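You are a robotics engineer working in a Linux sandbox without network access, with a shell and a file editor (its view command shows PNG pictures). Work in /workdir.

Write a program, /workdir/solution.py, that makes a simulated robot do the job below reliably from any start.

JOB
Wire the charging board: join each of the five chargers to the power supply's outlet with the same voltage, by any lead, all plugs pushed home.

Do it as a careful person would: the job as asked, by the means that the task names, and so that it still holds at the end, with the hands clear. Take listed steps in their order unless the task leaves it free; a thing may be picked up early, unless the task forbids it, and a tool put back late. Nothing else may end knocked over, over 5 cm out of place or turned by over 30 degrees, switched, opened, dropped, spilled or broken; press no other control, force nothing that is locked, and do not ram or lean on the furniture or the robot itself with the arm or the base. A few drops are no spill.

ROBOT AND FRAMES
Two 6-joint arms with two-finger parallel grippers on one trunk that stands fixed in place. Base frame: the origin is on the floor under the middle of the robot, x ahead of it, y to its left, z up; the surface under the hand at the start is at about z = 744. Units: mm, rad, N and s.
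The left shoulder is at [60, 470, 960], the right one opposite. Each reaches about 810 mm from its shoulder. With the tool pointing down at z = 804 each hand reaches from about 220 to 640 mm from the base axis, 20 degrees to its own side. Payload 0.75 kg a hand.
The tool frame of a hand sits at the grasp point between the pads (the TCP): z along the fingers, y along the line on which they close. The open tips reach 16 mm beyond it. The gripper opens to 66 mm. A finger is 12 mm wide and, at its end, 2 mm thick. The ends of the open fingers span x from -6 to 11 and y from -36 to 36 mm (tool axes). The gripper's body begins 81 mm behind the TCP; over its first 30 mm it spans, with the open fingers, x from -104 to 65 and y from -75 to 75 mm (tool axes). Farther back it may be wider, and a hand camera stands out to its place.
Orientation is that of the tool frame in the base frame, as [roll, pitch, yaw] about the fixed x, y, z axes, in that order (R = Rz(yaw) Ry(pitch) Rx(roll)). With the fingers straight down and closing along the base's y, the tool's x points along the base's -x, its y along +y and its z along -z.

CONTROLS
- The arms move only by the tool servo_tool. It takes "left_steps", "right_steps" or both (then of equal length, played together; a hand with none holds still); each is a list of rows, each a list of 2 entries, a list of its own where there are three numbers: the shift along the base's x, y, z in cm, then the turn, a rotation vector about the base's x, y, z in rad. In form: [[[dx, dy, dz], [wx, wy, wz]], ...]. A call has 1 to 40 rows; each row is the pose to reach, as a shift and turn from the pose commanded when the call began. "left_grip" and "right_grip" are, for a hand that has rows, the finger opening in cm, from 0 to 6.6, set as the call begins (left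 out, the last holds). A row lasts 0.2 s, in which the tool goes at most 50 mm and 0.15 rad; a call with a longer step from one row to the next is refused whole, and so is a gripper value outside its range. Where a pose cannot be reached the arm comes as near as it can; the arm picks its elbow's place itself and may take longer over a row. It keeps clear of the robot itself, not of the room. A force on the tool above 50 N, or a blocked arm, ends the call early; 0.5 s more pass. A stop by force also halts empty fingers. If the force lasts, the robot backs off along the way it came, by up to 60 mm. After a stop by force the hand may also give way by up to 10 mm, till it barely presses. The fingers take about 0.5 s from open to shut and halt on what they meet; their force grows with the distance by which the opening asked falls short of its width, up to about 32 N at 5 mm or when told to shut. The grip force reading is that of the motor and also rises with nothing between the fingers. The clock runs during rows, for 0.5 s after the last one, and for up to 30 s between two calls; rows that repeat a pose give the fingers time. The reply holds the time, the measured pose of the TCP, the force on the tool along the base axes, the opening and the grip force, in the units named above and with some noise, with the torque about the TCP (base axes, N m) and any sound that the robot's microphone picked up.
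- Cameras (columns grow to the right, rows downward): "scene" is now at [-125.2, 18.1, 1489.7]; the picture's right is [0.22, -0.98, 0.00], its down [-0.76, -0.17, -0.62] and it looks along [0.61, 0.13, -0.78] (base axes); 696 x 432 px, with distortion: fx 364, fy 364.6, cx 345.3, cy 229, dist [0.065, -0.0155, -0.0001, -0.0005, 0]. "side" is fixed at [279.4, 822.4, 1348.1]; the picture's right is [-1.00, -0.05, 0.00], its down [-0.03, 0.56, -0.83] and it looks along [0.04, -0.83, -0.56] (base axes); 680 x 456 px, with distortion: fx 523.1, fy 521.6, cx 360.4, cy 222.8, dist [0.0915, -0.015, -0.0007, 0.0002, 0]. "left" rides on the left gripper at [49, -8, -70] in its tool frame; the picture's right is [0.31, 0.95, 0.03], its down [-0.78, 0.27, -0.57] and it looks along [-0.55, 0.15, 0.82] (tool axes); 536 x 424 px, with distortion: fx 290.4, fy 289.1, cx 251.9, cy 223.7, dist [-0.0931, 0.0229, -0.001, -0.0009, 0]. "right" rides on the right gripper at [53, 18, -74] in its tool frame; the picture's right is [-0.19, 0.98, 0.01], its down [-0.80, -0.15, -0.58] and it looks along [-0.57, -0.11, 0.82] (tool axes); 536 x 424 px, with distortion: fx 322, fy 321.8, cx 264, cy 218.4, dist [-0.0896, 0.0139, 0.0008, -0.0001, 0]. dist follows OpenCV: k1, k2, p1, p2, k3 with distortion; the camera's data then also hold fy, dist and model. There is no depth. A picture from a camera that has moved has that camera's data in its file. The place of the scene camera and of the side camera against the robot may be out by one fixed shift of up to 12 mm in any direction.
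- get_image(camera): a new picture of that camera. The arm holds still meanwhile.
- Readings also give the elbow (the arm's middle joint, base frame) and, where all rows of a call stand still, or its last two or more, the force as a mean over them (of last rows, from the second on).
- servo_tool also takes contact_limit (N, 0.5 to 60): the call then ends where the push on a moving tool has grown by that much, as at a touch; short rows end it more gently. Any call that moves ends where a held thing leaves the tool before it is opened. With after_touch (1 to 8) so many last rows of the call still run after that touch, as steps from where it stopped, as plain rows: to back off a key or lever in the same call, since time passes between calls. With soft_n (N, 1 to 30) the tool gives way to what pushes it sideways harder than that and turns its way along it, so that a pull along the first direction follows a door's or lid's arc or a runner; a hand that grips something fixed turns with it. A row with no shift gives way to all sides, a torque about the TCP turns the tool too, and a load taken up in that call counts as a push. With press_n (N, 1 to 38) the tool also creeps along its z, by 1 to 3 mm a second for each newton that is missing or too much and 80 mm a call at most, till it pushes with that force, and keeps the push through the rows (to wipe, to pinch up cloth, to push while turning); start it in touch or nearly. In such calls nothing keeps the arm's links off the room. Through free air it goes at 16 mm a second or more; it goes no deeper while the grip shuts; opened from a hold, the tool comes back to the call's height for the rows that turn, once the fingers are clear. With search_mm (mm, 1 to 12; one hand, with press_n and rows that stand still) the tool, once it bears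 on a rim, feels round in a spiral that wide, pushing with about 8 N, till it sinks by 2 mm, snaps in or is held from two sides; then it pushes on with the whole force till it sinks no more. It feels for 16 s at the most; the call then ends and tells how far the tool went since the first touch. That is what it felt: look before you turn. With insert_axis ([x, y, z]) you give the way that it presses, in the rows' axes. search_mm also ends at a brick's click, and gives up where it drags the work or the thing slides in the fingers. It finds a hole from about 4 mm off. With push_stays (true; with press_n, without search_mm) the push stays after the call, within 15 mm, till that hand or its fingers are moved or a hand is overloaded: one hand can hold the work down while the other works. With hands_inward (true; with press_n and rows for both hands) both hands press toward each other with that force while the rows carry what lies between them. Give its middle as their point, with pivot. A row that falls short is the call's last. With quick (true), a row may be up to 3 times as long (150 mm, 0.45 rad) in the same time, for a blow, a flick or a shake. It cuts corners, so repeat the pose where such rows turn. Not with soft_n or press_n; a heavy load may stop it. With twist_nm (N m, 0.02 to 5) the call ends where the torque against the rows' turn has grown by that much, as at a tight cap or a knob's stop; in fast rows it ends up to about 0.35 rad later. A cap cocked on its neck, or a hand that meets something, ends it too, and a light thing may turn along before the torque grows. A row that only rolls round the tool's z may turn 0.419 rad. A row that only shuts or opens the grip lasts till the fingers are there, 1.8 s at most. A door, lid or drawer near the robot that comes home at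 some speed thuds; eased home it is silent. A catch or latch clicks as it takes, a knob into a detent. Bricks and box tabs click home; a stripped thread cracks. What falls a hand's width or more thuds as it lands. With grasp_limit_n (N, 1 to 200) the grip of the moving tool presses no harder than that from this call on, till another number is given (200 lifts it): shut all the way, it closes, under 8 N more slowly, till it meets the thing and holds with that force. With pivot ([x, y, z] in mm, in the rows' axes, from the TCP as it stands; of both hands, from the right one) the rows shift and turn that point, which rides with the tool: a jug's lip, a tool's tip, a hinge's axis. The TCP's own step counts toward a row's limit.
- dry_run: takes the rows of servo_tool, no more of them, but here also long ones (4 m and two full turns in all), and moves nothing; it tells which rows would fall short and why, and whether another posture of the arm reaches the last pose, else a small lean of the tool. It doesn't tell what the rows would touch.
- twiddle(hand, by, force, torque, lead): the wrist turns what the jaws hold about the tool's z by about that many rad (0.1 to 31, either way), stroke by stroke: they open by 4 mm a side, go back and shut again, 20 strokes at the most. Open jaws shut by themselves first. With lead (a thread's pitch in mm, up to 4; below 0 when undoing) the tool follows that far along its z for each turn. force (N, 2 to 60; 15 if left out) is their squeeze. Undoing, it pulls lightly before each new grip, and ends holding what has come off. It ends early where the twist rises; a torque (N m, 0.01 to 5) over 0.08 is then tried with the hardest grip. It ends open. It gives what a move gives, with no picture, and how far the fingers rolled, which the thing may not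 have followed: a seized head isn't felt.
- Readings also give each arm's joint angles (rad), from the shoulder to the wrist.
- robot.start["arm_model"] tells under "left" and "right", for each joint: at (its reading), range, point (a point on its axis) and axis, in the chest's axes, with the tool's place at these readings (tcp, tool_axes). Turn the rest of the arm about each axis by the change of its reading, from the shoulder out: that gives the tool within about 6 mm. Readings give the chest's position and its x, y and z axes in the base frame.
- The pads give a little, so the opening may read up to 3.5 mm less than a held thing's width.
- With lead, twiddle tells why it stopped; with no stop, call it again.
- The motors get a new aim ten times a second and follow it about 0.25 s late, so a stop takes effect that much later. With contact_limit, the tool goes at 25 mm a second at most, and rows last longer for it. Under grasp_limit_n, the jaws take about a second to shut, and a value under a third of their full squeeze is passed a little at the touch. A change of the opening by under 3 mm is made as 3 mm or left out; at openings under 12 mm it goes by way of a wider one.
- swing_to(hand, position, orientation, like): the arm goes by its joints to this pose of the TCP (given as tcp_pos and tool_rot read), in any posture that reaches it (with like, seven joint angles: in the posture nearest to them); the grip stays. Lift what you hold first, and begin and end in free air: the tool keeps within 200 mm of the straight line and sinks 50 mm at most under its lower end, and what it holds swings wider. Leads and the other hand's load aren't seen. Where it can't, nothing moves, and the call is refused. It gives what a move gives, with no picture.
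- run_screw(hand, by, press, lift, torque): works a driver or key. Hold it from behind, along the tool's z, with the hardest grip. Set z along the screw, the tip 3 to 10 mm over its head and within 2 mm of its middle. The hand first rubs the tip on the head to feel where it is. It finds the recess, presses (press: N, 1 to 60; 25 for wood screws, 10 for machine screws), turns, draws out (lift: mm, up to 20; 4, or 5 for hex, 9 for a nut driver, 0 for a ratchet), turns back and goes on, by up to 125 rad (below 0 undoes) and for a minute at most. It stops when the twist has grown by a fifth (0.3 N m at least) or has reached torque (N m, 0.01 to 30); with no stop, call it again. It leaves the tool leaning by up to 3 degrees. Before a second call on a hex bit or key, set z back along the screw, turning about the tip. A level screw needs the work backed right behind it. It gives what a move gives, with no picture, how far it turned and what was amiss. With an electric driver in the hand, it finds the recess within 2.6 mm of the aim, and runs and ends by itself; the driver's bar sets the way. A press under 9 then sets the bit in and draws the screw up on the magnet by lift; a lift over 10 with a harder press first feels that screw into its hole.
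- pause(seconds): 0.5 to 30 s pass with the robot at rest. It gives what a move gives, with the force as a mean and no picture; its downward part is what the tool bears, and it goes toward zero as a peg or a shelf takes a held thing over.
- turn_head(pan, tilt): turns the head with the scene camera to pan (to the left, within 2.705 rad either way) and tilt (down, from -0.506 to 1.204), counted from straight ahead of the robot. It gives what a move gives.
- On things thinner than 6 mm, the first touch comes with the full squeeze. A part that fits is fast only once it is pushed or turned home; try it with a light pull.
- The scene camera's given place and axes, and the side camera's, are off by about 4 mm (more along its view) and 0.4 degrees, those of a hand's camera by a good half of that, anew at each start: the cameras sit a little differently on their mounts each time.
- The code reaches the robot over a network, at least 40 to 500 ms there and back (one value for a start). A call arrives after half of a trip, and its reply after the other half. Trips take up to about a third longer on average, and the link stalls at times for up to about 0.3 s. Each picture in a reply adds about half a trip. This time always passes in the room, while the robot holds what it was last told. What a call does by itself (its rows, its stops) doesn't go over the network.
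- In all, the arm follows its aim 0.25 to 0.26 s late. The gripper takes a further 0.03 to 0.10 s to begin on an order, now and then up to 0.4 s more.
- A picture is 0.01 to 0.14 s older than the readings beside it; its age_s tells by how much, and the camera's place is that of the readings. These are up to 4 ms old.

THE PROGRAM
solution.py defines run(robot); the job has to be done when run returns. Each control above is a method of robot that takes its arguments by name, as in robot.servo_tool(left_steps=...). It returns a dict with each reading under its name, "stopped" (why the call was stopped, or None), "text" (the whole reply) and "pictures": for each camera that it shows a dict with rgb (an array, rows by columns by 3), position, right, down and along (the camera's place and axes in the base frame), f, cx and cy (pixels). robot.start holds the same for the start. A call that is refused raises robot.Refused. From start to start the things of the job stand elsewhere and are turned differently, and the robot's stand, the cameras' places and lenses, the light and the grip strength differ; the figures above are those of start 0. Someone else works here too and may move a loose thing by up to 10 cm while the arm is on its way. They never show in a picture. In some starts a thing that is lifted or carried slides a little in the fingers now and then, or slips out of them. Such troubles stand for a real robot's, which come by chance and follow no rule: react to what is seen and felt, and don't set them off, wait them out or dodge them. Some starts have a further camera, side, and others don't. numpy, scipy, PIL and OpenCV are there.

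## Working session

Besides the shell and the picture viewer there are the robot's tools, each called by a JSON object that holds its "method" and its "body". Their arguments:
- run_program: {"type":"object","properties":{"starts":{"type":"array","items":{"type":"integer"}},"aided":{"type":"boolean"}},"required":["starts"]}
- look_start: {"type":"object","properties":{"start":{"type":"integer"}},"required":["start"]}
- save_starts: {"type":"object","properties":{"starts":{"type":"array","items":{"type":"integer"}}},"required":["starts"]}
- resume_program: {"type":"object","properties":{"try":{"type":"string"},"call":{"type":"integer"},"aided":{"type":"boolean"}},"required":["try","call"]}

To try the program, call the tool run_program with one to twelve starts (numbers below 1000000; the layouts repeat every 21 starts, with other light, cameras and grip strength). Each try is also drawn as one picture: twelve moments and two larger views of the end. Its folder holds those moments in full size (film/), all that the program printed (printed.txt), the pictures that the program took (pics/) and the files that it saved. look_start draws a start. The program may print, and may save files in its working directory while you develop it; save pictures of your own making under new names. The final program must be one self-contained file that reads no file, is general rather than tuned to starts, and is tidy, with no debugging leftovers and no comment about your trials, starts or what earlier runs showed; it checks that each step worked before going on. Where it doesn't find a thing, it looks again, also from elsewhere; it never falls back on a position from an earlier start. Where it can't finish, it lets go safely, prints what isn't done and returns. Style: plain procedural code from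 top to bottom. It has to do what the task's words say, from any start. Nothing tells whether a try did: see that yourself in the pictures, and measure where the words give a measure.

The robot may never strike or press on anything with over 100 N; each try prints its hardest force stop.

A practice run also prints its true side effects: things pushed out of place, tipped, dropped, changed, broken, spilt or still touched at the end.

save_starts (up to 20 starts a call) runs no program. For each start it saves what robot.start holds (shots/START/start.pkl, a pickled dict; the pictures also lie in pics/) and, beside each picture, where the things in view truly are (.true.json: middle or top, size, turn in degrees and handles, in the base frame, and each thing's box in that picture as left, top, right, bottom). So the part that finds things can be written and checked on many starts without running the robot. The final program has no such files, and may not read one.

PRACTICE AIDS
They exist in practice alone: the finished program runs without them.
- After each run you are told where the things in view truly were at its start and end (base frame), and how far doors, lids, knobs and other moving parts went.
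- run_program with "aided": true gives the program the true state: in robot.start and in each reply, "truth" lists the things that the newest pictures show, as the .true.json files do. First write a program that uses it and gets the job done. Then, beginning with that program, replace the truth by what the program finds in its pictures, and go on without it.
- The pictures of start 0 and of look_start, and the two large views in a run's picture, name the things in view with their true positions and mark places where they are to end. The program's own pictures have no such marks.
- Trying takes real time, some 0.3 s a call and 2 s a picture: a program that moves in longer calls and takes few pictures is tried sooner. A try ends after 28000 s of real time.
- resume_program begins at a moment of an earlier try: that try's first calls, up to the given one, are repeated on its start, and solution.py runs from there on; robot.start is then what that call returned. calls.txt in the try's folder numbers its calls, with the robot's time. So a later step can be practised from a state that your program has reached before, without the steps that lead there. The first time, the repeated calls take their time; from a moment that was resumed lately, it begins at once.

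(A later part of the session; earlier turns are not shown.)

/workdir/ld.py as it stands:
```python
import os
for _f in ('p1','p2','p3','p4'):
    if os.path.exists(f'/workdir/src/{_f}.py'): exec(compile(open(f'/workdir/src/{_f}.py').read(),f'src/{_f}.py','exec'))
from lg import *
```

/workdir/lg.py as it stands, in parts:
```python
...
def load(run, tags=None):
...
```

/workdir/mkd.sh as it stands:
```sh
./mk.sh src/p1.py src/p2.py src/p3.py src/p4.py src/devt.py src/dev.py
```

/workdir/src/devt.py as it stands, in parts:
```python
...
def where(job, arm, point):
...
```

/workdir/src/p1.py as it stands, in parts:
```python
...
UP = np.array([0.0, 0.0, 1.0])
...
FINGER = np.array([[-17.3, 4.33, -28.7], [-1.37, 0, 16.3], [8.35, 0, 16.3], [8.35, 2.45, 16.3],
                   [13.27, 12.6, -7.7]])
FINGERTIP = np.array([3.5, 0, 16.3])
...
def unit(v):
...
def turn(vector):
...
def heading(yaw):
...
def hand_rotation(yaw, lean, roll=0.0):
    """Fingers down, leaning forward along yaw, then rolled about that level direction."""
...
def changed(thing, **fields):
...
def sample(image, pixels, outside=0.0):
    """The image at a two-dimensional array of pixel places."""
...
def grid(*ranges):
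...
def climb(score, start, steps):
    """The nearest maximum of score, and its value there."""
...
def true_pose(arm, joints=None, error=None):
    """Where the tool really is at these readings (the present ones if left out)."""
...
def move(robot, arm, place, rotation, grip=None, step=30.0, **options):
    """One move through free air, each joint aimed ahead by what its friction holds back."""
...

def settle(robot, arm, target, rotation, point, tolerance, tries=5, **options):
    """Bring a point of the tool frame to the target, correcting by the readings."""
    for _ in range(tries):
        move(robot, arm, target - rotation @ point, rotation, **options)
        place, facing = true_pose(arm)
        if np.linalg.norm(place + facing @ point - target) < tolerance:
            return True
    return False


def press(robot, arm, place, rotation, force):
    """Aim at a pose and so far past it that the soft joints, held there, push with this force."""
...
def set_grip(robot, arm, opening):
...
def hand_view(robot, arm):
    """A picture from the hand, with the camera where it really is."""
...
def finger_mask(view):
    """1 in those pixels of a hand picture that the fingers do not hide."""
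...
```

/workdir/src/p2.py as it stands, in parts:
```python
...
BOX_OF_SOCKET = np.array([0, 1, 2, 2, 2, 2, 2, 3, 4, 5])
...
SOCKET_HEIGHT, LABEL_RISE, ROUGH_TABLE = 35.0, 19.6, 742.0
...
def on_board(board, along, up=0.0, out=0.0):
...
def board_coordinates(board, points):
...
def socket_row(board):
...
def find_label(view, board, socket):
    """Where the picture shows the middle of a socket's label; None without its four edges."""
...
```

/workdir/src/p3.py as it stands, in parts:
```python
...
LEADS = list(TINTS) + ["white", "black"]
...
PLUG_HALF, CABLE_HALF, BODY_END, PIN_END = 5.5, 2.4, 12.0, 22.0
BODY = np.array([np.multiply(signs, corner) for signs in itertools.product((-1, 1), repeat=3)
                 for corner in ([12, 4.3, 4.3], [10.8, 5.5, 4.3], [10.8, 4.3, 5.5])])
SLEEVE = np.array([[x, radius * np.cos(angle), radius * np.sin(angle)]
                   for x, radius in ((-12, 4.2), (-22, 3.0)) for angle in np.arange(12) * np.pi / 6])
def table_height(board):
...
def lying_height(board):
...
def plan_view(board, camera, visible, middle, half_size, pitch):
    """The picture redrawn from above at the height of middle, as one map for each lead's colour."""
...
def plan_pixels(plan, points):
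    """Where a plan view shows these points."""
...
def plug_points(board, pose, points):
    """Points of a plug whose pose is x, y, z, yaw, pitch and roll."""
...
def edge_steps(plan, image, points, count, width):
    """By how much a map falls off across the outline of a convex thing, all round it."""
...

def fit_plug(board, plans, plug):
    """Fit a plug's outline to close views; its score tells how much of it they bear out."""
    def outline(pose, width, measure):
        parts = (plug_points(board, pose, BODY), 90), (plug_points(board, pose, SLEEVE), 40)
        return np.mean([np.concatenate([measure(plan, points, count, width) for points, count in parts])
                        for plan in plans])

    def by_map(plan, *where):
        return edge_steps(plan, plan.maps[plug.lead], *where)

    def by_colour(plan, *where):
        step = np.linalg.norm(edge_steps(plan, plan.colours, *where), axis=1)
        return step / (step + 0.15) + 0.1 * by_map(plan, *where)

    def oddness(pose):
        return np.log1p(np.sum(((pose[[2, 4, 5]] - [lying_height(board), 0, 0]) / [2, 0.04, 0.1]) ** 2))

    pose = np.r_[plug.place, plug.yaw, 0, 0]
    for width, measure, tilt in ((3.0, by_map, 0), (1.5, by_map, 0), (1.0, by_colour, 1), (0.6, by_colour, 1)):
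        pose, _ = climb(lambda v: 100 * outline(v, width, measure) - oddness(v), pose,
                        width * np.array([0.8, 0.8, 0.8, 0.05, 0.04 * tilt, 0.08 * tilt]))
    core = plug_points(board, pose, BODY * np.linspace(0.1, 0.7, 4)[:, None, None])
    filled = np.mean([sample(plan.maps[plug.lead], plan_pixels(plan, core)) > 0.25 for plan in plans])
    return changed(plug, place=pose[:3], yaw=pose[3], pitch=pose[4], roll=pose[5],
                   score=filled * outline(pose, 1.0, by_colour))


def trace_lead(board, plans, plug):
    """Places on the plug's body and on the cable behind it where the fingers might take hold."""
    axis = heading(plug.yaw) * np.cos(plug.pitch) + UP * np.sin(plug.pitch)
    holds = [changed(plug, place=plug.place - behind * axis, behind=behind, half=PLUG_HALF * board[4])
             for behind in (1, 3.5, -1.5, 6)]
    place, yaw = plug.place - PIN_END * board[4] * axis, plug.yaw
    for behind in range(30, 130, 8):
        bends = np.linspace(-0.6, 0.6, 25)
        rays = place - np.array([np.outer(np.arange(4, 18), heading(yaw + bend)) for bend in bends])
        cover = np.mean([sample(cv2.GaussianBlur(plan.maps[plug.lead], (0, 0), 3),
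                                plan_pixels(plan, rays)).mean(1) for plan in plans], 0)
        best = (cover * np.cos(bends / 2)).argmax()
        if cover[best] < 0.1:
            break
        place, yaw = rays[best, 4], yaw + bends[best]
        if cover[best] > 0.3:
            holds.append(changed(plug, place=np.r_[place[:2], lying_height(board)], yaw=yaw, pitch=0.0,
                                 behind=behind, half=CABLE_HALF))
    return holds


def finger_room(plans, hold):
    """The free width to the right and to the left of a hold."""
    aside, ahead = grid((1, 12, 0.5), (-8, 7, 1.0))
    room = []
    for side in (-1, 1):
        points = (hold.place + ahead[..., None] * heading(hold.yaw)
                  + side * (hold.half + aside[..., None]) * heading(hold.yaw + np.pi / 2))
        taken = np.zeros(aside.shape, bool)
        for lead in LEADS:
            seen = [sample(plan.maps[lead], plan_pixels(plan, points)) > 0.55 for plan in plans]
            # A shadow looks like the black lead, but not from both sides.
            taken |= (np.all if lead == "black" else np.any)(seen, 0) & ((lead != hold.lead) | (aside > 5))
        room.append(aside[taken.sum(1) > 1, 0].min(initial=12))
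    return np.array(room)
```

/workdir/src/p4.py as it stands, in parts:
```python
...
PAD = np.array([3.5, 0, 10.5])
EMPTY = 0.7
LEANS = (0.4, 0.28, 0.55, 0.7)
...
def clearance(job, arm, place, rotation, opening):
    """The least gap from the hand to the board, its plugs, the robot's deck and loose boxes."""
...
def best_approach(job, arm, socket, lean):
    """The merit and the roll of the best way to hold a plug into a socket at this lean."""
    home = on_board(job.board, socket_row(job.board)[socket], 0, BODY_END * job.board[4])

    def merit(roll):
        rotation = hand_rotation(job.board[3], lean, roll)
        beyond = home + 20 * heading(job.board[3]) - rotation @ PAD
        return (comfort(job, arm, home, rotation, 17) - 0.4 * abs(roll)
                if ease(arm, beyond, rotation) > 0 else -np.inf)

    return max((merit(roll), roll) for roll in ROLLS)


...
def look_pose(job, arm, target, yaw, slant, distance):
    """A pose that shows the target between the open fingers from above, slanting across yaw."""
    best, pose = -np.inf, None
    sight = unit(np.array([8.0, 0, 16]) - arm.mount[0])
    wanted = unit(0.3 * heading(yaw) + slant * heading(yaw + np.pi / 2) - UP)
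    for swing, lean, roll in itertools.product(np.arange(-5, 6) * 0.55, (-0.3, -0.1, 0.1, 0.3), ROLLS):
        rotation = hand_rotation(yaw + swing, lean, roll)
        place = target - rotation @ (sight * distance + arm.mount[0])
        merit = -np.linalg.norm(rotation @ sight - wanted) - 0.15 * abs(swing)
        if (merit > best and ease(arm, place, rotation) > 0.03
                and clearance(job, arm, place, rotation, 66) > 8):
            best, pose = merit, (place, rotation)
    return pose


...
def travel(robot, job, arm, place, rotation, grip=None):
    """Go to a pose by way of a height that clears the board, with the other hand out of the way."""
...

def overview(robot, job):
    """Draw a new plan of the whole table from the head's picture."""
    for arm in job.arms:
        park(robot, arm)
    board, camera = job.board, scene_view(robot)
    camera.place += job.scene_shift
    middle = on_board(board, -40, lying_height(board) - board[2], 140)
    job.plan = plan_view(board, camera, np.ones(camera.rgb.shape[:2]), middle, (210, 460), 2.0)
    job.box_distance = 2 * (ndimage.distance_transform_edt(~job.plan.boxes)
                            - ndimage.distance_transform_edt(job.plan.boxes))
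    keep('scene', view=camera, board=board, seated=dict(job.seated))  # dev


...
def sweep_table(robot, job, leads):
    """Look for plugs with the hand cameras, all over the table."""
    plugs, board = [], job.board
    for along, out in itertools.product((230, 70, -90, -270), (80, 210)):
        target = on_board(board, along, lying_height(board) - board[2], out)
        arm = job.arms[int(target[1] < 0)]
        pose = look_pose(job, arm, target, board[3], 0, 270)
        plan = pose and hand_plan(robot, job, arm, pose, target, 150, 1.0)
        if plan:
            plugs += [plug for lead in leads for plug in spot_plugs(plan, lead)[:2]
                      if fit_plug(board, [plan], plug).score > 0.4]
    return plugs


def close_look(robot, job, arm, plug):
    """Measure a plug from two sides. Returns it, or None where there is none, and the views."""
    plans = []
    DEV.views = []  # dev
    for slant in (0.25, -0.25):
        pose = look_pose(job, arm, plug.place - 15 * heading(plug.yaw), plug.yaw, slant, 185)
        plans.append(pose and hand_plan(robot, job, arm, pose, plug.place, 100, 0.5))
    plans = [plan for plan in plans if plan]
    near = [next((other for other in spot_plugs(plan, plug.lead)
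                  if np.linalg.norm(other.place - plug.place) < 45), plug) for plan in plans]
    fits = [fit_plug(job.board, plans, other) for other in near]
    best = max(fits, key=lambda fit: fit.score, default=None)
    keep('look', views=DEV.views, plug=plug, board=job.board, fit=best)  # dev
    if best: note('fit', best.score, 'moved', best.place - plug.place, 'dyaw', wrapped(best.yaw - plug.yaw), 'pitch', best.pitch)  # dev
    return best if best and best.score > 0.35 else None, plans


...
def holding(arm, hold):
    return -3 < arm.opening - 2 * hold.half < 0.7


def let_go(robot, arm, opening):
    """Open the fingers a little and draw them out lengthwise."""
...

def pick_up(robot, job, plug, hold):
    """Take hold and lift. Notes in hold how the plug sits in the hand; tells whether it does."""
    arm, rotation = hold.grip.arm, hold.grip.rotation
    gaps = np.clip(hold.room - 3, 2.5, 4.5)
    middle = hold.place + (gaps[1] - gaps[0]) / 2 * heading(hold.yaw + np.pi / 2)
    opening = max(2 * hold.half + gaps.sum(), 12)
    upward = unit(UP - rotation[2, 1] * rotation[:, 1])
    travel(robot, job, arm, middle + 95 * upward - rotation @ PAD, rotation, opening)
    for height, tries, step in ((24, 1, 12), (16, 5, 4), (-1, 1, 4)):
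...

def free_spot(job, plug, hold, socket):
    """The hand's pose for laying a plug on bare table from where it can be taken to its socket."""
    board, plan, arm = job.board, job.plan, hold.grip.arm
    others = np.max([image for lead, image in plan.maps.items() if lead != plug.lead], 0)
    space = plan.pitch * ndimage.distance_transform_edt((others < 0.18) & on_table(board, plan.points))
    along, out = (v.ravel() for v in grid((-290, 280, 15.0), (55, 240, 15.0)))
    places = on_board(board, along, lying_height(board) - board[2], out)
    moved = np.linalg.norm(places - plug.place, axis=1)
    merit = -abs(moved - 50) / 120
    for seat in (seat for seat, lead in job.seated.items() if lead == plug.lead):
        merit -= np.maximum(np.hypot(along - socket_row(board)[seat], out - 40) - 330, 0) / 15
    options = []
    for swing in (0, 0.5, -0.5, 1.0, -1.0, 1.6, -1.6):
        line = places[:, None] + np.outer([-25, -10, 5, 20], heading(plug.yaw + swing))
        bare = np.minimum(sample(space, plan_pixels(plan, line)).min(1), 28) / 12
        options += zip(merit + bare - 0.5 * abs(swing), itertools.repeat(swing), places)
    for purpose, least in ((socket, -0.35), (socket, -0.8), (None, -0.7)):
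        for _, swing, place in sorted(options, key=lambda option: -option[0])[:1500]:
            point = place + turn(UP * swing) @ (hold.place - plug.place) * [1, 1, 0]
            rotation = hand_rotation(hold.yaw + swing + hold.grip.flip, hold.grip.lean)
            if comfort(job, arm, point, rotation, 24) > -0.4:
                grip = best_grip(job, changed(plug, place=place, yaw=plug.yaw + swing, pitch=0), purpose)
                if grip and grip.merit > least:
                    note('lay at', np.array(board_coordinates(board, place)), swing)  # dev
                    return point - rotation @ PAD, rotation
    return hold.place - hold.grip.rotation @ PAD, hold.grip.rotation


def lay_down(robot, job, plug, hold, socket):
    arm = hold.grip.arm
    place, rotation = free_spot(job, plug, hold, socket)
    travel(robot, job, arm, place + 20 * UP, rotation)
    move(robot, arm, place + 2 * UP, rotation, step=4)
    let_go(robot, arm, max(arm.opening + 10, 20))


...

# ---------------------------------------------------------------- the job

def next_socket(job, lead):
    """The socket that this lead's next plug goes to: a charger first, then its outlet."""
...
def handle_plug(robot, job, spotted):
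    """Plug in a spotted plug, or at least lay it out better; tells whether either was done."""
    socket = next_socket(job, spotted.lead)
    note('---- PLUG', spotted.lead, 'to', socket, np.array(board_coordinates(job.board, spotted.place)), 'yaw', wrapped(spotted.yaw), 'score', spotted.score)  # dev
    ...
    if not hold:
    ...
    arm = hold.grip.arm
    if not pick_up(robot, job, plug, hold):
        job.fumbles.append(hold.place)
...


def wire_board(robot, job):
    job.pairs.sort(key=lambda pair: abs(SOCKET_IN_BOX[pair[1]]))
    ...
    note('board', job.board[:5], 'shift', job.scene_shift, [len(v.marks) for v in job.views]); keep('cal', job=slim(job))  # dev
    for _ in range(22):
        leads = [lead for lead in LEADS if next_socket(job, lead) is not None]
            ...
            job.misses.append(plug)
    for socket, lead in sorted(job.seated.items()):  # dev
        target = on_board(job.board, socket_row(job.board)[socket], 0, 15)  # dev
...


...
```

View /workdir/v/m.png

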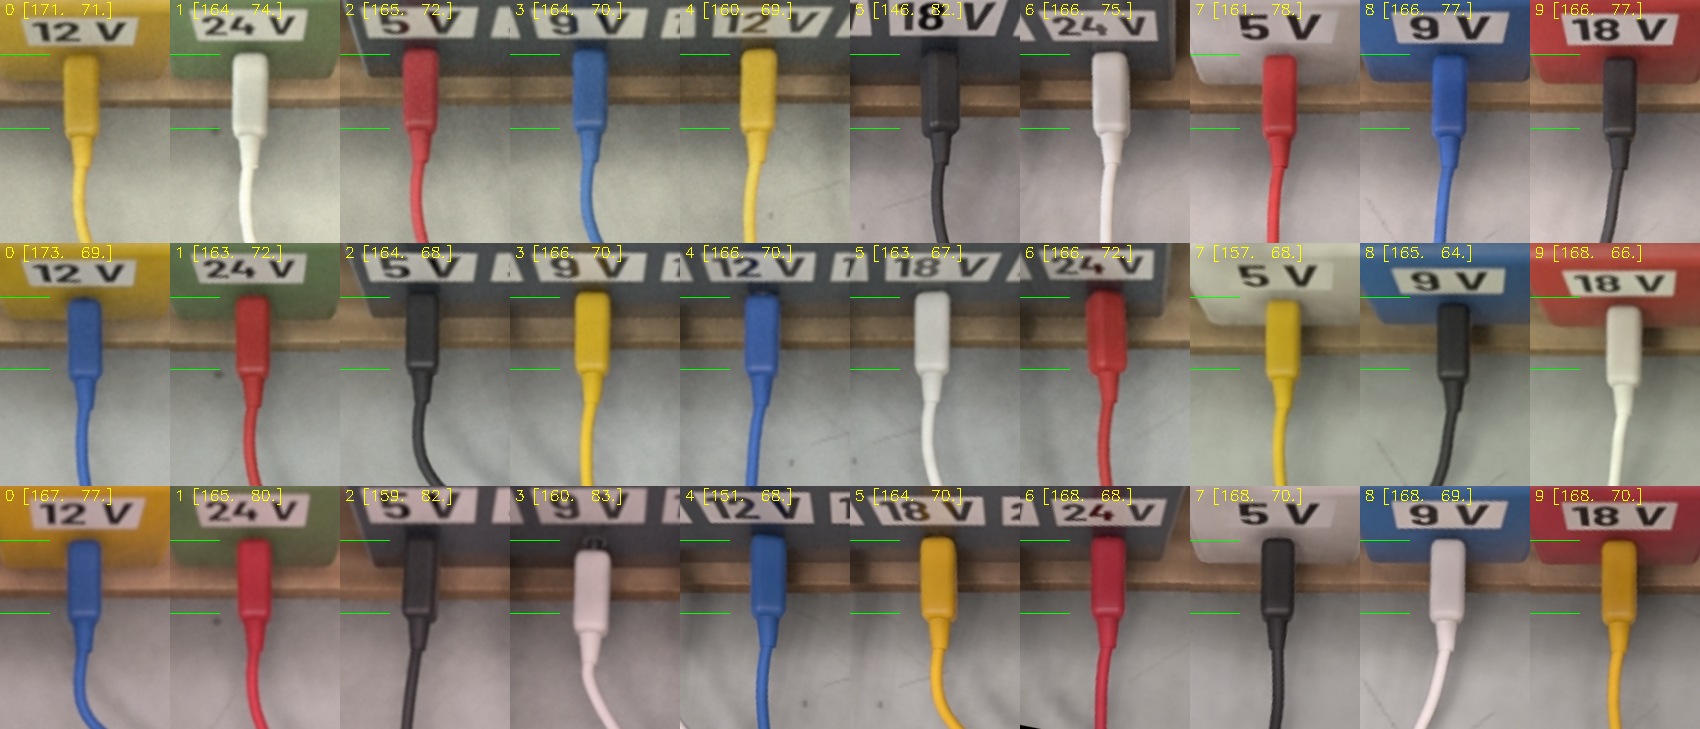

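```bash
cd /workdir && python3 - <<'E'
s=open('src/p3.py').read()
old=s[s.index("def fit_plug("):s.index("def trace_lead(")]
new='''def outline_match(board, plans, lead, pose, width, any_edge=True):
    """How well the views show a plug's outline: as an edge of its lead's map, or as any edge."""
    matches = []
    for plan, (part, count) in itertools.product(plans, ((BODY, 90), (SLEEVE, 40))):
        points = plug_points(board, pose, part)
        match = edge_steps(plan, plan.maps[lead], points, count, width)
        if any_edge:
            step = np.linalg.norm(edge_steps(plan, plan.colours, points, count, width), axis=1)
            match = step / (step + 0.15) + 0.1 * match
        matches.append(match)
    return np.concatenate(matches).mean()


def plug_score(board, plans, lead, pose):
    """How far the views bear out a plug of this colour in this pose, from 0 to about 1."""
    core = plug_points(board, pose, BODY * np.linspace(0.1, 0.7, 4)[:, None, None])
    filled = np.mean([sample(plan.maps[lead], plan_pixels(plan, core)) > 0.25 for plan in plans])
    return filled * outline_match(board, plans, lead, pose, 1.0)


def fit_plug(board, plans, plug):
    """Fit a plug's outline to close views."""
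    flat = np.r_[plug.place[:2], lying_height(board), plug.yaw, 0, 0]

    def oddness(pose):
        return np.log1p(np.sum(((pose - flat)[[2, 4, 5]] / [2, 0.04, 0.1]) ** 2))

    pose = flat
    for width, fine in ((3.0, False), (1.5, False), (1.0, True), (0.6, True)):
        pose, _ = climb(
            lambda v: 100 * outline_match(board, plans, plug.lead, v, width, fine) - oddness(v),
            pose, width * np.array([0.8, 0.8, 0.8, 0.05, 0.04 * fine, 0.08 * fine]))
    return changed(plug, place=pose[:3], yaw=pose[3], pitch=pose[4], roll=pose[5],
                   score=plug_score(board, plans, plug.lead, pose))


'''
s=s.replace(old,new)
old=s[s.index("def finger_room("):]
new='''def finger_room(plans, hold):
    """The free width to the right and to the left of a hold."""
    span = 7.5 if hold.half > CABLE_HALF else 18
    aside, ahead = grid((0, 12, 0.5), (-span, span, 1.0))
    room = []
    for side in (-1, 1):
        points = (hold.place + ahead[..., None] * heading(hold.yaw)
                  + side * (hold.half + aside[..., None]) * heading(hold.yaw + np.pi / 2))
        pixels = [plan_pixels(plan, points) for plan in plans]
        taken = np.all([sample(plan.seen, at) < 0.5 for plan, at in zip(plans, pixels)], 0)
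        for lead in LEADS:
            shown = np.array([sample(plan.maps[lead], at) for plan, at in zip(plans, pixels)])
            # A shadow looks like the black lead, but not from both sides.
            there = shown.min(0) > 0.55 if lead == "black" else shown.max(0) > 0.4
            taken |= there & ((lead != hold.lead) | (aside > 5))
        room.append(aside[taken.sum(1) > 1, 0].min(initial=12))
    return np.array(room)


def seat_gap(board, view, socket, lead):
    """How far a picture shows the plug in a socket off the face; None where it shows no plug."""
    row = socket_row(board)
    labels = [(on_board(board, row[k], LABEL_RISE * board[4]), find_label(view, board, k))
              for k in np.flatnonzero(abs(row - row[socket]) < 85)]
    shifts = [wanted - found for wanted, found in labels if found is not None]
    view = changed(view, place=view.place + (np.mean(shifts, 0) if shifts else 0))
    plan = plan_view(board, view, finger_mask(view), on_board(board, row[socket], 0, 30), (70, 70), 0.5)
    if plan is None:
        return None
    poses = {(aside, gap): np.r_[on_board(board, row[socket] + aside, 0, BODY_END * board[4] + gap),
                                 board[3], 0, 0]
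             for aside in np.arange(-2, 2.1, 0.5) for gap in np.arange(-3, 10, 0.5)}
    best = max(poses, key=lambda key: outline_match(board, [plan], lead, poses[key], 0.7))
    note('seat', socket, lead, len(shifts), np.mean(shifts, 0) if shifts else 0, np.array(best), outline_match(board, [plan], lead, poses[best], 1), plug_score(board, [plan], lead, poses[best]))  # dev
    return best[1] if plug_score(board, [plan], lead, poses[best]) > 0.3 else None
'''
open('src/p3.py','w').write(s.replace(old,new))
E
cat >> ld.py <<'E'
def note(*a): print(*[f'{x:.2f}' if isinstance(x,(float,np.floating)) else x for x in a])
def keep(*a,**k): pass
E
cat > i2.py <<'E'
from ld import *
for run in sys.argv[1:]:
  for d in load('runs/'+run,['check']): seat_gap(d['board'],d['view'],d['socket'],d['lead'])
E
python3 i2.py 015_start3 015_start4 015_start13
```

```text
seat 0 yellow 0 0 [1.  1.5] 0.90 0.90
seat 1 white 1 [ 0.09 -1.45  1.13] [0.5 1. ] 0.74 0.12
seat 2 red 1 [ 0.08 -1.39 -0.84] [0. 0.] 0.94 0.94
seat 3 blue 1 [ 0.09 -1.47 -0.77] [0. 0.] 0.95 0.95
seat 4 yellow 1 [ 0.08 -1.27 -1.32] [1.5 0.5] 0.96 0.96
seat 5 black 3 [-0.09  1.44  0.85] [-0.5  0.5] 0.77 0.77
seat 6 white 2 [-0.1   1.65  1.46] [0.  0.5] 0.76 0.13
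seat 7 red 0 0 [-1.5  2. ] 0.96 0.96
seat 8 blue 0 0 [-1.5  1.5] 0.92 0.92
seat 9 black 0 0 [-1.5  2. ] 0.85 0.85
seat 0 blue 1 [ 0.07 -0.66  1.48] [-0.5  2. ] 0.96 0.96
seat 1 red 1 [ 0.08 -0.77  0.51] [0. 1.] 0.94 0.94
seat 2 black 2 [ 0.09 -0.88 -1.22] [ 0. -2.] 0.81 0.81
seat 3 yellow 3 [ 0.06 -0.58 -1.11] [0.5 0.5] 0.96 0.96
seat 4 blue 3 [ 0.05 -0.53 -1.07] [0.5 1.5] 0.95 0.95
seat 5 white 3 [ 0.1  -1.03 -1.43] [0.5 0.5] 0.77 0.77
seat 6 red 3 [-0.02  0.24 -1.88] [-0.5  0. ] 0.90 0.90
seat 7 yellow 0 0 [-2.   2.5] 0.95 0.95
seat 8 black 0 0 [-2.  3.] 0.77 0.77
seat 9 white 0 0 [-2.  4.] 0.72 0.68
seat 0 blue 0 0 [0.5 2. ] 0.96 0.96
seat 1 red 1 [-0.04 -0.59  1.49] [-0.5  1. ] 0.94 0.94
seat 2 black 3 [-0.03 -0.53 -0.01] [1. 1.] 0.77 0.77
seat 3 white 4 [-0.02 -0.37  0.4 ] [1.  5.5] 0.78 0.78
seat 4 blue 2 [ 0.05  0.87 -0.81] [-0.5  0. ] 0.95 0.95
seat 5 yellow 3 [ 0.07  1.18 -0.44] [0. 1.] 0.98 0.98
seat 6 red 2 [ 0.08  1.27 -0.58] [0.5 0.5] 0.94 0.94
seat 7 black 0 0 [-0.5  1. ] 0.86 0.86
seat 8 white 1 [0.06 1.02 1.3 ] [0.5 1. ] 0.78 0.78
seat 9 yellow 0 0 [-1.  2.] 0.98 0.98
```

```bash
cd /workdir && python3 - <<'E'
s=open('src/p3.py').read()
s=s.replace("return best[1] if plug_score(board, [plan], lead, poses[best]) > 0.3 else None","return best[1] if outline_match(board, [plan], lead, poses[best], 1.0) > 0.55 else None")
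s=s.replace(", plug_score(board, [plan], lead, poses[best]))  # dev",")  # dev")
open('src/p3.py','w').write(s)
s=open('src/p1.py').read()
s=s.replace('''def settle(''','''def carry(robot, arm, place, rotation):
    """Move with a lead in the hand; tells whether it got there without a cable coming taut."""
    for _ in range(2):
        move(robot, arm, place, rotation, step=10, contact_limit=18)
        if not arm.stopped:
            return True
    return False


def settle(''')
open('src/p1.py','w').write(s)
s=open('src/p4.py').read()
s=s.replace("plug.place - 15 * heading(plug.yaw), plug.yaw, slant, 185)","plug.place - 32 * heading(plug.yaw), plug.yaw, (0.3, slant), 185)")
s=s.replace("wanted = unit(0.3 * heading(yaw) + slant * heading(yaw + np.pi / 2) - UP)","wanted = unit(turn(UP * yaw) @ [*slant, -1])").replace("from above, slanting across yaw.","from above, slanting along and across yaw.")
s=s.replace("look_pose(job, arm, target, board[3], 0, 270)","look_pose(job, arm, target, board[3], (0.3, 0), 270)")
old=s[s.index("def pick_up("):s.index("def free_spot(")]
new='''def take_hold(robot, job, plug, hold):
    """Close the fingers on a hold and note in it how the plug sits. Lets go of anything else."""
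    arm, rotation = hold.grip.arm, hold.grip.rotation
    gaps = np.clip(hold.room - 3, 2.5, 4.5)
    middle = hold.place + (gaps[1] - gaps[0]) / 2 * heading(hold.yaw + np.pi / 2)
    opening = max(2 * hold.half + gaps.sum(), 12)
    upward = unit(UP - rotation[2, 1] * rotation[:, 1])
    travel(robot, job, arm, middle + 95 * upward - rotation @ PAD, rotation, opening)
    for height, tries, step in ((24, 1, 12), (16, 5, 4), (-1, 1, 4)):
        settle(robot, arm, middle + height * upward, rotation, PAD, 0.3 * gaps.min(), tries, step=step)
    place, facing = true_pose(arm)  # dev
    note('down', facing.T @ (middle - place) - PAD, arm.force); keep('down', view=hand_view(robot, arm), hold=hold)  # dev
    set_grip(robot, arm, 0)
    place, facing = true_pose(arm)
    # Fingertips that read close to the table are on it, whatever the readings say.
    hover = (place + FINGER[1:3] @ facing.T)[:, 2].min() - table_height(job.board)
    hold.centre = facing.T @ (plug.place + 0.7 * hover * (hover < 3) * UP - place) * [1, 0, 1]
    hold.axis = unit(facing.T @ (heading(plug.yaw) + np.tan(plug.pitch) * UP) * [1, 0, 1])
    hold.tip = hold.centre + PIN_END * job.board[4] * hold.axis
    note('closed', arm.opening, hold.centre, 'hover', hover, 'lateral', (facing.T @ (middle - place))[1])  # dev
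    if holding(arm, hold):
        return True
    let_go(robot, arm, opening)
    return False


def lift(robot, job, hold):
    """Draw the held lead back from under whatever lies on it, and up; tells whether it came."""
    arm, rotation = hold.grip.arm, hold.grip.rotation
    place = true_pose(arm)[0]
    upward = unit(UP - rotation[2, 1] * rotation[:, 1])
    back = (10 if hold.direct else 30) * heading(hold.yaw)
    if clearance(job, arm, place + 8 * upward - back, rotation, arm.opening) < 2:
        back = 0
    return all(carry(robot, arm, place + height * upward - back, rotation) for height in (8, 60))


def carry_over(robot, job, arm, place, rotation):
    """Take a held lead to a pose by way of a height that clears the board."""
    height = job.board[2] + 70
    here, facing = true_pose(arm)
    return (carry(robot, arm, np.r_[here[:2], height], facing)
            and carry(robot, arm, np.r_[place[:2], height], rotation)
            and carry(robot, arm, place, rotation))


'''
s=s.replace(old,new)
s=s.replace("    return -3 < arm.opening - 2 * hold.half < 0.7","    return max(2 * hold.half - 4.5, EMPTY) < arm.opening < 2 * hold.half + 0.7")
old=s[s.index("def lay_down("):s.index("# ---------------------------------------------------------------- the job")]
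new='''def lay_down(robot, job, plug, hold, socket, free):
    """Lay the held lead on a better spot; where it is not free to go, back where it was."""
    arm = hold.grip.arm
    spots = [free_spot(job, plug, hold, socket)] if free else []
    for place, rotation in filter(None, spots + [(hold.place - hold.grip.rotation @ PAD, hold.grip.rotation)]):
        if carry_over(robot, job, arm, place + 20 * UP, rotation) if free else False:
            break
    move(robot, arm, place + 2 * UP, rotation, step=4)
    let_go(robot, arm, max(arm.opening + 10, 20))


def push_home(robot, job, hold, rotation, forces):
    """Push the held plug straight ahead, harder and harder; tells whether it snapped home."""
    arm, inward = hold.grip.arm, heading(job.board[3])

    def tip():
        place, facing = true_pose(arm)
        return np.array(board_coordinates(job.board, place + facing @ hold.tip))

    line, snapped = tip()[:2], False
    for force in forces:
        place = on_board(job.board, *line, min(tip()[2], 0) - 1) - rotation @ hold.tip
        reply = press(robot, arm, place, rotation, force * inward)
        note('push', force, tip() - [min(socket_row(job.board), key=lambda a: abs(a - line[0])), 0, 0], arm.opening, arm.force)  # dev
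        depth, astray = -tip()[2], np.linalg.norm(tip()[:2] - line)
        snapped = "snap" in reply["text"] and depth > 4
        if snapped or arm.stopped or astray > 5 or depth > 16 or (force >= 16 and depth < 1.5):
            break
        if force <= 8 and depth > 1.5:
            line = tip()[:2]
    press(robot, arm, *true_pose(arm), 3 * inward)
    return snapped


def plug_in(robot, job, hold, socket):
    """Bring the held plug to a socket and push it home; tells whether that worked."""
    arm, board, inward = hold.grip.arm, job.board, heading(job.board[3])
    rotation = hand_rotation(board[3], np.arcsin(hold.axis[2]),
                             best_approach(job, arm, socket, hold.grip.lean)[1])
    for up in (0.3, 2.5, -2.5):
        mouth = on_board(board, socket_row(board)[socket], up)
        if not (carry_over(robot, job, arm, mouth - 17 * inward - rotation @ hold.tip, rotation)
                and holding(arm, hold)):
            break
        for out, tries in ((12, 1), (7, 1), (3, 3)):
            settle(robot, arm, mouth - out * inward, rotation, hold.tip, 1.3, tries, step=3)
        note('front', where(job, arm, hold.tip) - [socket_row(board)[socket], 0, 0], arm.opening, arm.force); keep('front', view=hand_view(robot, arm), hold=hold)  # dev
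        if push_home(robot, job, hold, rotation, range(4, 41, 4)):
            let_go(robot, arm, 17 * board[4])
            return True
        keep('failed', view=hand_view(robot, arm), hold=hold); note('FAILED')  # dev
        move(robot, arm, true_pose(arm)[0] - 25 * inward, rotation, step=4)
    return False


def check_seat(robot, job, socket):
    """Look at a plug in its socket and, in doubt, push it again; tells whether it is there."""
    board, along = job.board, socket_row(job.board)[socket]
    _, arm, lean, roll = max(((merit - abs(lean - 0.4), arm, lean, roll)
                              for arm, lean in itertools.product(job.arms, LEANS)
                              for merit, roll in [best_approach(job, arm, socket, lean)]),
                             key=lambda way: way[0])
    pose, gap = look_pose(job, arm, on_board(board, along, 0, 10), board[3], (0.55, 0), 175), None
    if pose:
        travel(robot, job, arm, *pose, grip=66)
        view = hand_view(robot, arm)
        keep('check', view=view, socket=socket, lead=job.seated[socket], board=board)  # dev
        gap = seat_gap(board, view, socket, job.seated[socket])
    if gap is not None and gap < 1.75:
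        return True
    plug = SimpleNamespace(place=on_board(board, along, 0, BODY_END * board[4] + (gap or 0)),
                           yaw=board[3], pitch=0.0)
    hold = changed(plug, place=plug.place - 2 * heading(board[3]), half=PLUG_HALF * board[4],
                   room=np.full(2, 12), grip=SimpleNamespace(arm=arm, rotation=hand_rotation(board[3], lean, roll)))
    if not take_hold(robot, job, plug, hold):
        return False
    push_home(robot, job, hold, hold.grip.rotation, (12, 20, 28, 34))
    let_go(robot, arm, 17 * board[4])
    return True


'''
s=s.replace(old,new)
s=s.replace("    return hold.place - hold.grip.rotation @ PAD, hold.grip.rotation\n","    return None\n")
old=s[s.index("    if not pick_up(robot"):s.index("def wire_board(")]
new='''    if not take_hold(robot, job, plug, hold):
        job.fumbles.append(hold.place)
        return False
    free = lift(robot, job, hold)
    keep('held', view=hand_view(robot, arm), hold=hold)  # dev
    if free and hold.direct and hold.centre[2] < FINGERTIP[2] and plug_in(robot, job, hold, socket):
        job.seated[socket] = plug.lead
        note('SEATED', socket)  # dev
    elif arm.opening > EMPTY:
        lay_down(robot, job, plug, hold, socket, free)
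    return free


'''
s=s.replace(old,new)
old=s[s.index("    for _ in range(22):"):s.index("        overview(robot, job)\n        plugs")]
new='''    for _ in range(30):
        if len(job.seated) == len(BOX_OF_SOCKET):
            job.seated = {socket: lead for socket, lead in sorted(job.seated.items())
                          if check_seat(robot, job, socket)}
        leads = [lead for lead in LEADS if next_socket(job, lead) is not None]
        if not leads:
            break
'''
s=s.replace(old,new)
old=s[s.index("    for socket, lead in sorted(job.seated.items()):  # dev"):s.index("    overview(robot, job)\n\n\ndef run")]
s=s.replace(old,'')
# the own socket's plug is no obstacle when it is to be gripped
s=s.replace('''    home = on_board(job.board, socket_row(job.board)[socket], 0, BODY_END * job.board[4])
''','''    home = on_board(job.board, socket_row(job.board)[socket], 0, BODY_END * job.board[4])
    job = changed(job, seated=set(job.seated) - {socket})
''')
open('src/p4.py','w').write(s)
E
./mkd.sh
```

```text
(no output)
```

{"method": "run_program", "body": {"starts": [2,5,8,10,12,14], "aided": true}}

```text
start 2: the program ran to its end; ended at 876 s after 497 calls; force stops 0; side effects: none; picture: runs/016_start2/film.png
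truly, at the start (base frame, mm): black lead middle [309.0, 58.0, 749.0]; black barrel plug middle [298.0, 265.0, 753.0], turned 69.0 degrees; black barrel plug middle [256.0, -152.0, 753.0], turned -108.0 degrees; red lead middle [340.0, 82.0, 749.0]; red barrel plug middle [367.0, 301.0, 753.0], turned 132.0 degrees; red barrel plug middle [313.0, -137.0, 753.0], turned -18.0 degrees; white lead middle [349.0, -21.0, 749.0]; white barrel plug middle [380.0, 197.0, 753.0], turned -175.0 degrees; white barrel plug middle [319.0, -240.0, 753.0], turned -6.0 degrees; blue lead middle [460.0, -74.0, 749.0]; blue barrel plug middle [525.0, 129.0, 753.0], turned 93.0 degrees; blue barrel plug middle [390.0, -275.0, 753.0], turned -106.0 degrees; yellow lead middle [413.0, 118.0, 750.0]; yellow barrel plug middle [505.0, 282.0, 753.0], turned 100.0 degrees; yellow barrel plug middle [390.0, -93.0, 753.0], turned -85.0 degrees; insert box middle [278.0, -309.0, 768.0], turned -123.0 degrees
truly, at the end (base frame, mm): black lead middle [415.0, 5.0, 765.0]; black barrel plug middle [528.0, 108.0, 783.0], turned -11.0 degrees; black barrel plug middle [507.0, -120.0, 782.0], turned -146.0 degrees; red lead middle [424.0, 80.0, 765.0]; red barrel plug middle [537.0, 188.0, 782.0], turned -175.0 degrees; red barrel plug middle [513.0, -49.0, 783.0], turned -94.0 degrees; white lead middle [409.0, -131.0, 763.0]; white barrel plug middle [518.0, -10.0, 782.0], turned 88.0 degrees; white barrel plug middle [493.0, -269.0, 782.0], turned 177.0 degrees; blue lead middle [418.0, -50.0, 762.0]; blue barrel plug middle [525.0, 68.0, 783.0], turned -11.0 degrees; blue barrel plug middle [500.0, -195.0, 782.0], turned 143.0 degrees; yellow lead middle [435.0, 164.0, 763.0]; yellow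 barrel plug middle [545.0, 278.0, 782.0], turned -116.0 degrees; yellow barrel plug middle [521.0, 29.0, 783.0], turned 82.0 degrees; left case latch middle [520.0, -601.0, 973.0], turned to 85.0 degrees (shut 0.0, open 85.0)
truly, parts that move: left case latch turns from 0 (shut) to 85 (open) degrees: 85 at the start, 85 to 85 on the way, 85 at the end
[(0, 'yellow'), (1, 'red'), (2, 'black'), (3, 'blue'), (4, 'yellow'), (5, 'white'), (6, 'red'), (7, 'black'), (8, 'blue'), (9, 'white')]

start 5: the program ran to its end; ended at 1737 s after 1023 calls; force stops 0; side effects: case red2 tipped; case red2 was pushed out of place; picture: runs/016_start5/film.png
truly, at the start (base frame, mm): black lead middle [313.0, 19.0, 738.0]; black barrel plug middle [298.0, 238.0, 741.0], turned -173.0 degrees; black barrel plug middle [328.0, -201.0, 741.0], turned 9.0 degrees; red lead middle [329.0, 176.0, 738.0]; red barrel plug middle [246.0, 378.0, 741.0], turned 3.0 degrees; red barrel plug middle [370.0, -32.0, 741.0], turned -37.0 degrees; white lead middle [463.0, -34.0, 738.0]; white barrel plug middle [382.0, 170.0, 741.0], turned 55.0 degrees; white barrel plug middle [554.0, -234.0, 741.0], turned 27.0 degrees; blue lead middle [474.0, 118.0, 738.0]; blue barrel plug middle [421.0, 319.0, 741.0], turned 63.0 degrees; blue barrel plug middle [403.0, -61.0, 741.0], turned -140.0 degrees; yellow lead middle [502.0, 82.0, 738.0]; yellow barrel plug middle [470.0, 290.0, 741.0], turned 38.0 degrees; yellow barrel plug middle [474.0, -126.0, 741.0], turned -84.0 degrees; insert box middle [368.0, -261.0, 756.0], turned -72.0 degrees
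truly, at the end (base frame, mm): black lead middle [455.0, -42.0, 755.0]; black barrel plug middle [529.0, 73.0, 770.0], turned 104.0 degrees; black barrel plug middle [561.0, -186.0, 770.0], turned -179.0 degrees; red lead middle [438.0, 59.0, 757.0]; red barrel plug middle [516.0, 188.0, 770.0], turned -166.0 degrees; red barrel plug middle [543.0, -37.0, 770.0], turned 97.0 degrees; white lead middle [431.0, 124.0, 754.0]; white barrel plug middle [506.0, 270.0, 770.0], turned 141.0 degrees; white barrel plug middle [533.0, 36.0, 770.0], turned 94.0 degrees; blue lead middle [442.0, 8.0, 750.0]; blue barrel plug middle [521.0, 150.0, 770.0], turned 147.0 degrees; blue barrel plug middle [552.0, -112.0, 770.0], turned 169.0 degrees; yellow lead middle [414.0, 222.0, 750.0]; yellow barrel plug middle [495.0, 360.0, 770.0], turned -83.0 degrees; yellow barrel plug middle [525.0, 112.0, 770.0], turned -179.0 degrees; lock cylinder middle [342.0, 548.0, 759.0], turned -83.0 degrees
[(0, 'yellow'), (1, 'white'), (2, 'red'), (3, 'blue'), (4, 'yellow'), (5, 'black'), (6, 'white'), (8, 'blue'), (9, 'black')]

start 8: the program ran to its end; ended at 1052 s after 561 calls; force stops 0; side effects: none; picture: runs/016_start8/film.png
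truly, at the start (base frame, mm): black lead middle [357.0, -134.0, 742.0]; black barrel plug middle [318.0, 82.0, 745.0], turned -164.0 degrees; black barrel plug middle [397.0, -350.0, 745.0], turned 19.0 degrees; red lead middle [347.0, -21.0, 744.0]; red barrel plug middle [398.0, 176.0, 745.0], turned 34.0 degrees; red barrel plug middle [354.0, -231.0, 745.0], turned 21.0 degrees; white lead middle [404.0, -108.0, 742.0]; white barrel plug middle [361.0, 107.0, 745.0], turned -96.0 degrees; white barrel plug middle [422.0, -325.0, 745.0], turned 60.0 degrees; blue lead middle [443.0, 36.0, 742.0]; blue barrel plug middle [382.0, 239.0, 745.0], turned 10.0 degrees; blue barrel plug middle [450.0, -182.0, 745.0], turned 4.0 degrees; yellow lead middle [485.0, -53.0, 742.0]; yellow barrel plug middle [475.0, 162.0, 745.0], turned 4.0 degrees; yellow barrel plug middle [544.0, -260.0, 745.0], turned 69.0 degrees; insert box middle [361.0, -410.0, 762.0], turned -100.0 degrees
truly, at the end (base frame, mm): black lead middle [433.0, -72.0, 758.0]; black barrel plug middle [524.0, 53.0, 774.0], turned 96.0 degrees; black barrel plug middle [546.0, -173.0, 774.0], turned -132.0 degrees; red lead middle [432.0, 16.0, 752.0]; red barrel plug middle [515.0, 135.0, 774.0], turned 96.0 degrees; red barrel plug middle [539.0, -100.0, 775.0], turned -6.0 degrees; white lead middle [453.0, -199.0, 755.0]; white barrel plug middle [535.0, -62.0, 774.0], turned -84.0 degrees; white barrel plug middle [561.0, -322.0, 774.0], turned -142.0 degrees; blue lead middle [446.0, -125.0, 753.0]; blue barrel plug middle [527.0, 14.0, 774.0], turned 97.0 degrees; blue barrel plug middle [554.0, -248.0, 774.0], turned -169.0 degrees; yellow lead middle [421.0, 94.0, 755.0]; yellow barrel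 plug middle [506.0, 225.0, 774.0], turned -86.0 degrees; yellow barrel plug middle [531.0, -24.0, 774.0], turned -84.0 degrees; insert box middle [369.0, -509.0, 762.0], turned -82.0 degrees
[(0, 'yellow'), (1, 'red'), (2, 'black'), (3, 'blue'), (4, 'yellow'), (5, 'white'), (6, 'red'), (7, 'black'), (8, 'blue'), (9, 'white')]

start 10: the program ran to its end; ended at 725 s after 446 calls; force stops 0; side effects: none; picture: runs/016_start10/film.png
truly, at the start (base frame, mm): black lead middle [296.0, -168.0, 734.0]; black barrel plug middle [296.0, 50.0, 737.0], turned 135.0 degrees; black barrel plug middle [310.0, -375.0, 737.0], turned -103.0 degrees; red lead middle [317.0, -33.0, 735.0]; red barrel plug middle [309.0, 186.0, 737.0], turned -1.0 degrees; red barrel plug middle [340.0, -245.0, 737.0], turned -64.0 degrees; white lead middle [332.0, -83.0, 737.0]; white barrel plug middle [385.0, 112.0, 737.0], turned 30.0 degrees; white barrel plug middle [404.0, -275.0, 737.0], turned 171.0 degrees; blue lead middle [455.0, -50.0, 737.0]; blue barrel plug middle [466.0, 167.0, 737.0], turned 30.0 degrees; blue barrel plug middle [512.0, -234.0, 737.0], turned -108.0 degrees; yellow lead middle [440.0, -151.0, 735.0]; yellow barrel plug middle [453.0, 67.0, 737.0], turned 125.0 degrees; yellow barrel plug middle [473.0, -364.0, 737.0], turned -168.0 degrees; insert box middle [473.0, -443.0, 752.0], turned -69.0 degrees
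truly, at the end (base frame, mm): black lead middle [411.0, -46.0, 749.0]; black barrel plug middle [506.0, 73.0, 767.0], turned 96.0 degrees; black barrel plug middle [520.0, -167.0, 768.0], turned -8.0 degrees; red lead middle [415.0, -129.0, 750.0]; red barrel plug middle [511.0, -7.0, 767.0], turned 93.0 degrees; red barrel plug middle [524.0, -237.0, 767.0], turned -176.0 degrees; white lead middle [429.0, -260.0, 747.0]; white barrel plug middle [518.0, -127.0, 767.0], turned 95.0 degrees; white barrel plug middle [532.0, -386.0, 767.0], turned 97.0 degrees; blue lead middle [412.0, 27.0, 750.0]; blue barrel plug middle [501.0, 162.0, 767.0], turned -165.0 degrees; blue barrel plug middle [515.0, -87.0, 767.0], turned 132.0 degrees; yellow lead middle [425.0, -184.0, 748.0]; yellow barrel plug middle [513.0, -47.0, 767.0], turned 22.0 degrees; yellow barrel plug middle [528.0, -312.0, 767.0], turned 95.0 degrees; insert box middle [346.0, -552.0, 752.0], turned -88.0 degrees
[(0, 'blue'), (1, 'black'), (2, 'red'), (3, 'yellow'), (4, 'blue'), (5, 'white'), (6, 'black'), (7, 'red'), (8, 'yellow'), (9, 'white')]

start 12: the program ran to its end; ended at 918 s after 491 calls; force stops 0; side effects: none; picture: runs/016_start12/film.png
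truly, at the start (base frame, mm): black lead middle [243.0, -130.0, 733.0]; black barrel plug middle [293.0, 78.0, 738.0], turned 4.0 degrees; black barrel plug middle [284.0, -312.0, 738.0], turned 18.0 degrees; red lead middle [341.0, -33.0, 734.0]; red barrel plug middle [275.0, 165.0, 738.0], turned 165.0 degrees; red barrel plug middle [336.0, -246.0, 738.0], turned -110.0 degrees; white lead middle [414.0, -188.0, 736.0]; white barrel plug middle [425.0, 27.0, 738.0], turned 165.0 degrees; white barrel plug middle [423.0, -406.0, 738.0], turned -52.0 degrees; blue lead middle [392.0, -160.0, 734.0]; blue barrel plug middle [383.0, 54.0, 738.0], turned -166.0 degrees; blue barrel plug middle [362.0, -361.0, 738.0], turned -102.0 degrees; yellow lead middle [444.0, -110.0, 735.0]; yellow barrel plug middle [512.0, 92.0, 738.0], turned 17.0 degrees; yellow barrel plug middle [464.0, -311.0, 738.0], turned 17.0 degrees; insert box middle [282.0, -452.0, 753.0], turned -91.0 degrees
truly, at the end (base frame, mm): black lead middle [403.0, -38.0, 749.0]; black barrel plug middle [512.0, 75.0, 767.0], turned -177.0 degrees; black barrel plug middle [497.0, -165.0, 767.0], turned -175.0 degrees; red lead middle [398.0, -121.0, 750.0]; red barrel plug middle [507.0, -7.0, 767.0], turned -94.0 degrees; red barrel plug middle [493.0, -235.0, 768.0], turned 97.0 degrees; white lead middle [403.0, -238.0, 748.0]; white barrel plug middle [500.0, -125.0, 768.0], turned -87.0 degrees; white barrel plug middle [483.0, -385.0, 768.0], turned 87.0 degrees; blue lead middle [443.0, 2.0, 760.0]; blue barrel plug middle [518.0, 163.0, 768.0], turned 113.0 degrees; blue barrel plug middle [502.0, -85.0, 767.0], turned -160.0 degrees; yellow lead middle [406.0, -175.0, 746.0]; yellow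 barrel plug middle [504.0, -46.0, 767.0], turned -101.0 degrees; yellow barrel plug middle [488.0, -310.0, 768.0], turned 89.0 degrees; insert box middle [362.0, -532.0, 753.0], turned -93.0 degrees
[(0, 'blue'), (1, 'black'), (2, 'red'), (3, 'yellow'), (4, 'blue'), (5, 'white'), (6, 'black'), (7, 'red'), (8, 'yellow'), (9, 'white')]

start 14: the program ran to its end; ended at 793 s after 460 calls; force stops 0; side effects: none; picture: runs/016_start14/film.png
truly, at the start (base frame, mm): black lead middle [248.0, -135.0, 740.0]; black barrel plug middle [274.0, 80.0, 743.0], turned -35.0 degrees; black barrel plug middle [234.0, -342.0, 743.0], turned -35.0 degrees; red lead middle [289.0, -184.0, 739.0]; red barrel plug middle [305.0, 35.0, 743.0], turned -129.0 degrees; red barrel plug middle [296.0, -403.0, 743.0], turned 43.0 degrees; white lead middle [399.0, -203.0, 742.0]; white barrel plug middle [464.0, -30.0, 743.0], turned 22.0 degrees; white barrel plug middle [462.0, -402.0, 743.0], turned -35.0 degrees; blue lead middle [335.0, -77.0, 739.0]; blue barrel plug middle [280.0, 135.0, 743.0], turned -64.0 degrees; blue barrel plug middle [359.0, -292.0, 743.0], turned 32.0 degrees; yellow lead middle [413.0, -96.0, 740.0]; yellow barrel plug middle [461.0, 118.0, 743.0], turned -152.0 degrees; yellow barrel plug middle [382.0, -307.0, 743.0], turned -84.0 degrees; insert box middle [359.0, -473.0, 756.0], turned -83.0 degrees
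truly, at the end (base frame, mm): black lead middle [387.0, -174.0, 755.0]; black barrel plug middle [496.0, -58.0, 772.0], turned 88.0 degrees; black barrel plug middle [475.0, -284.0, 772.0], turned 92.0 degrees; red lead middle [378.0, -295.0, 753.0]; red barrel plug middle [485.0, -173.0, 772.0], turned -158.0 degrees; red barrel plug middle [462.0, -433.0, 771.0], turned 91.0 degrees; white lead middle [394.0, -92.0, 751.0]; white barrel plug middle [503.0, 25.0, 772.0], turned -96.0 degrees; white barrel plug middle [482.0, -211.0, 773.0], turned 2.0 degrees; blue lead middle [385.0, -219.0, 754.0]; blue barrel plug middle [492.0, -96.0, 772.0], turned 178.0 degrees; blue barrel plug middle [469.0, -359.0, 772.0], turned 85.0 degrees; yellow lead middle [404.0, -3.0, 754.0]; yellow barrel plug middle [510.0, 115.0, 772.0], turned 0.0 degrees; yellow barrel plug middle [489.0, -134.0, 772.0], turned 116.0 degrees; insert box middle [335.0, -578.0, 756.0], turned -94.0 degrees
[(0, 'yellow'), (1, 'white'), (2, 'black'), (3, 'blue'), (4, 'yellow'), (5, 'red'), (6, 'white'), (7, 'black'), (8, 'blue'), (9, 'red')]
```

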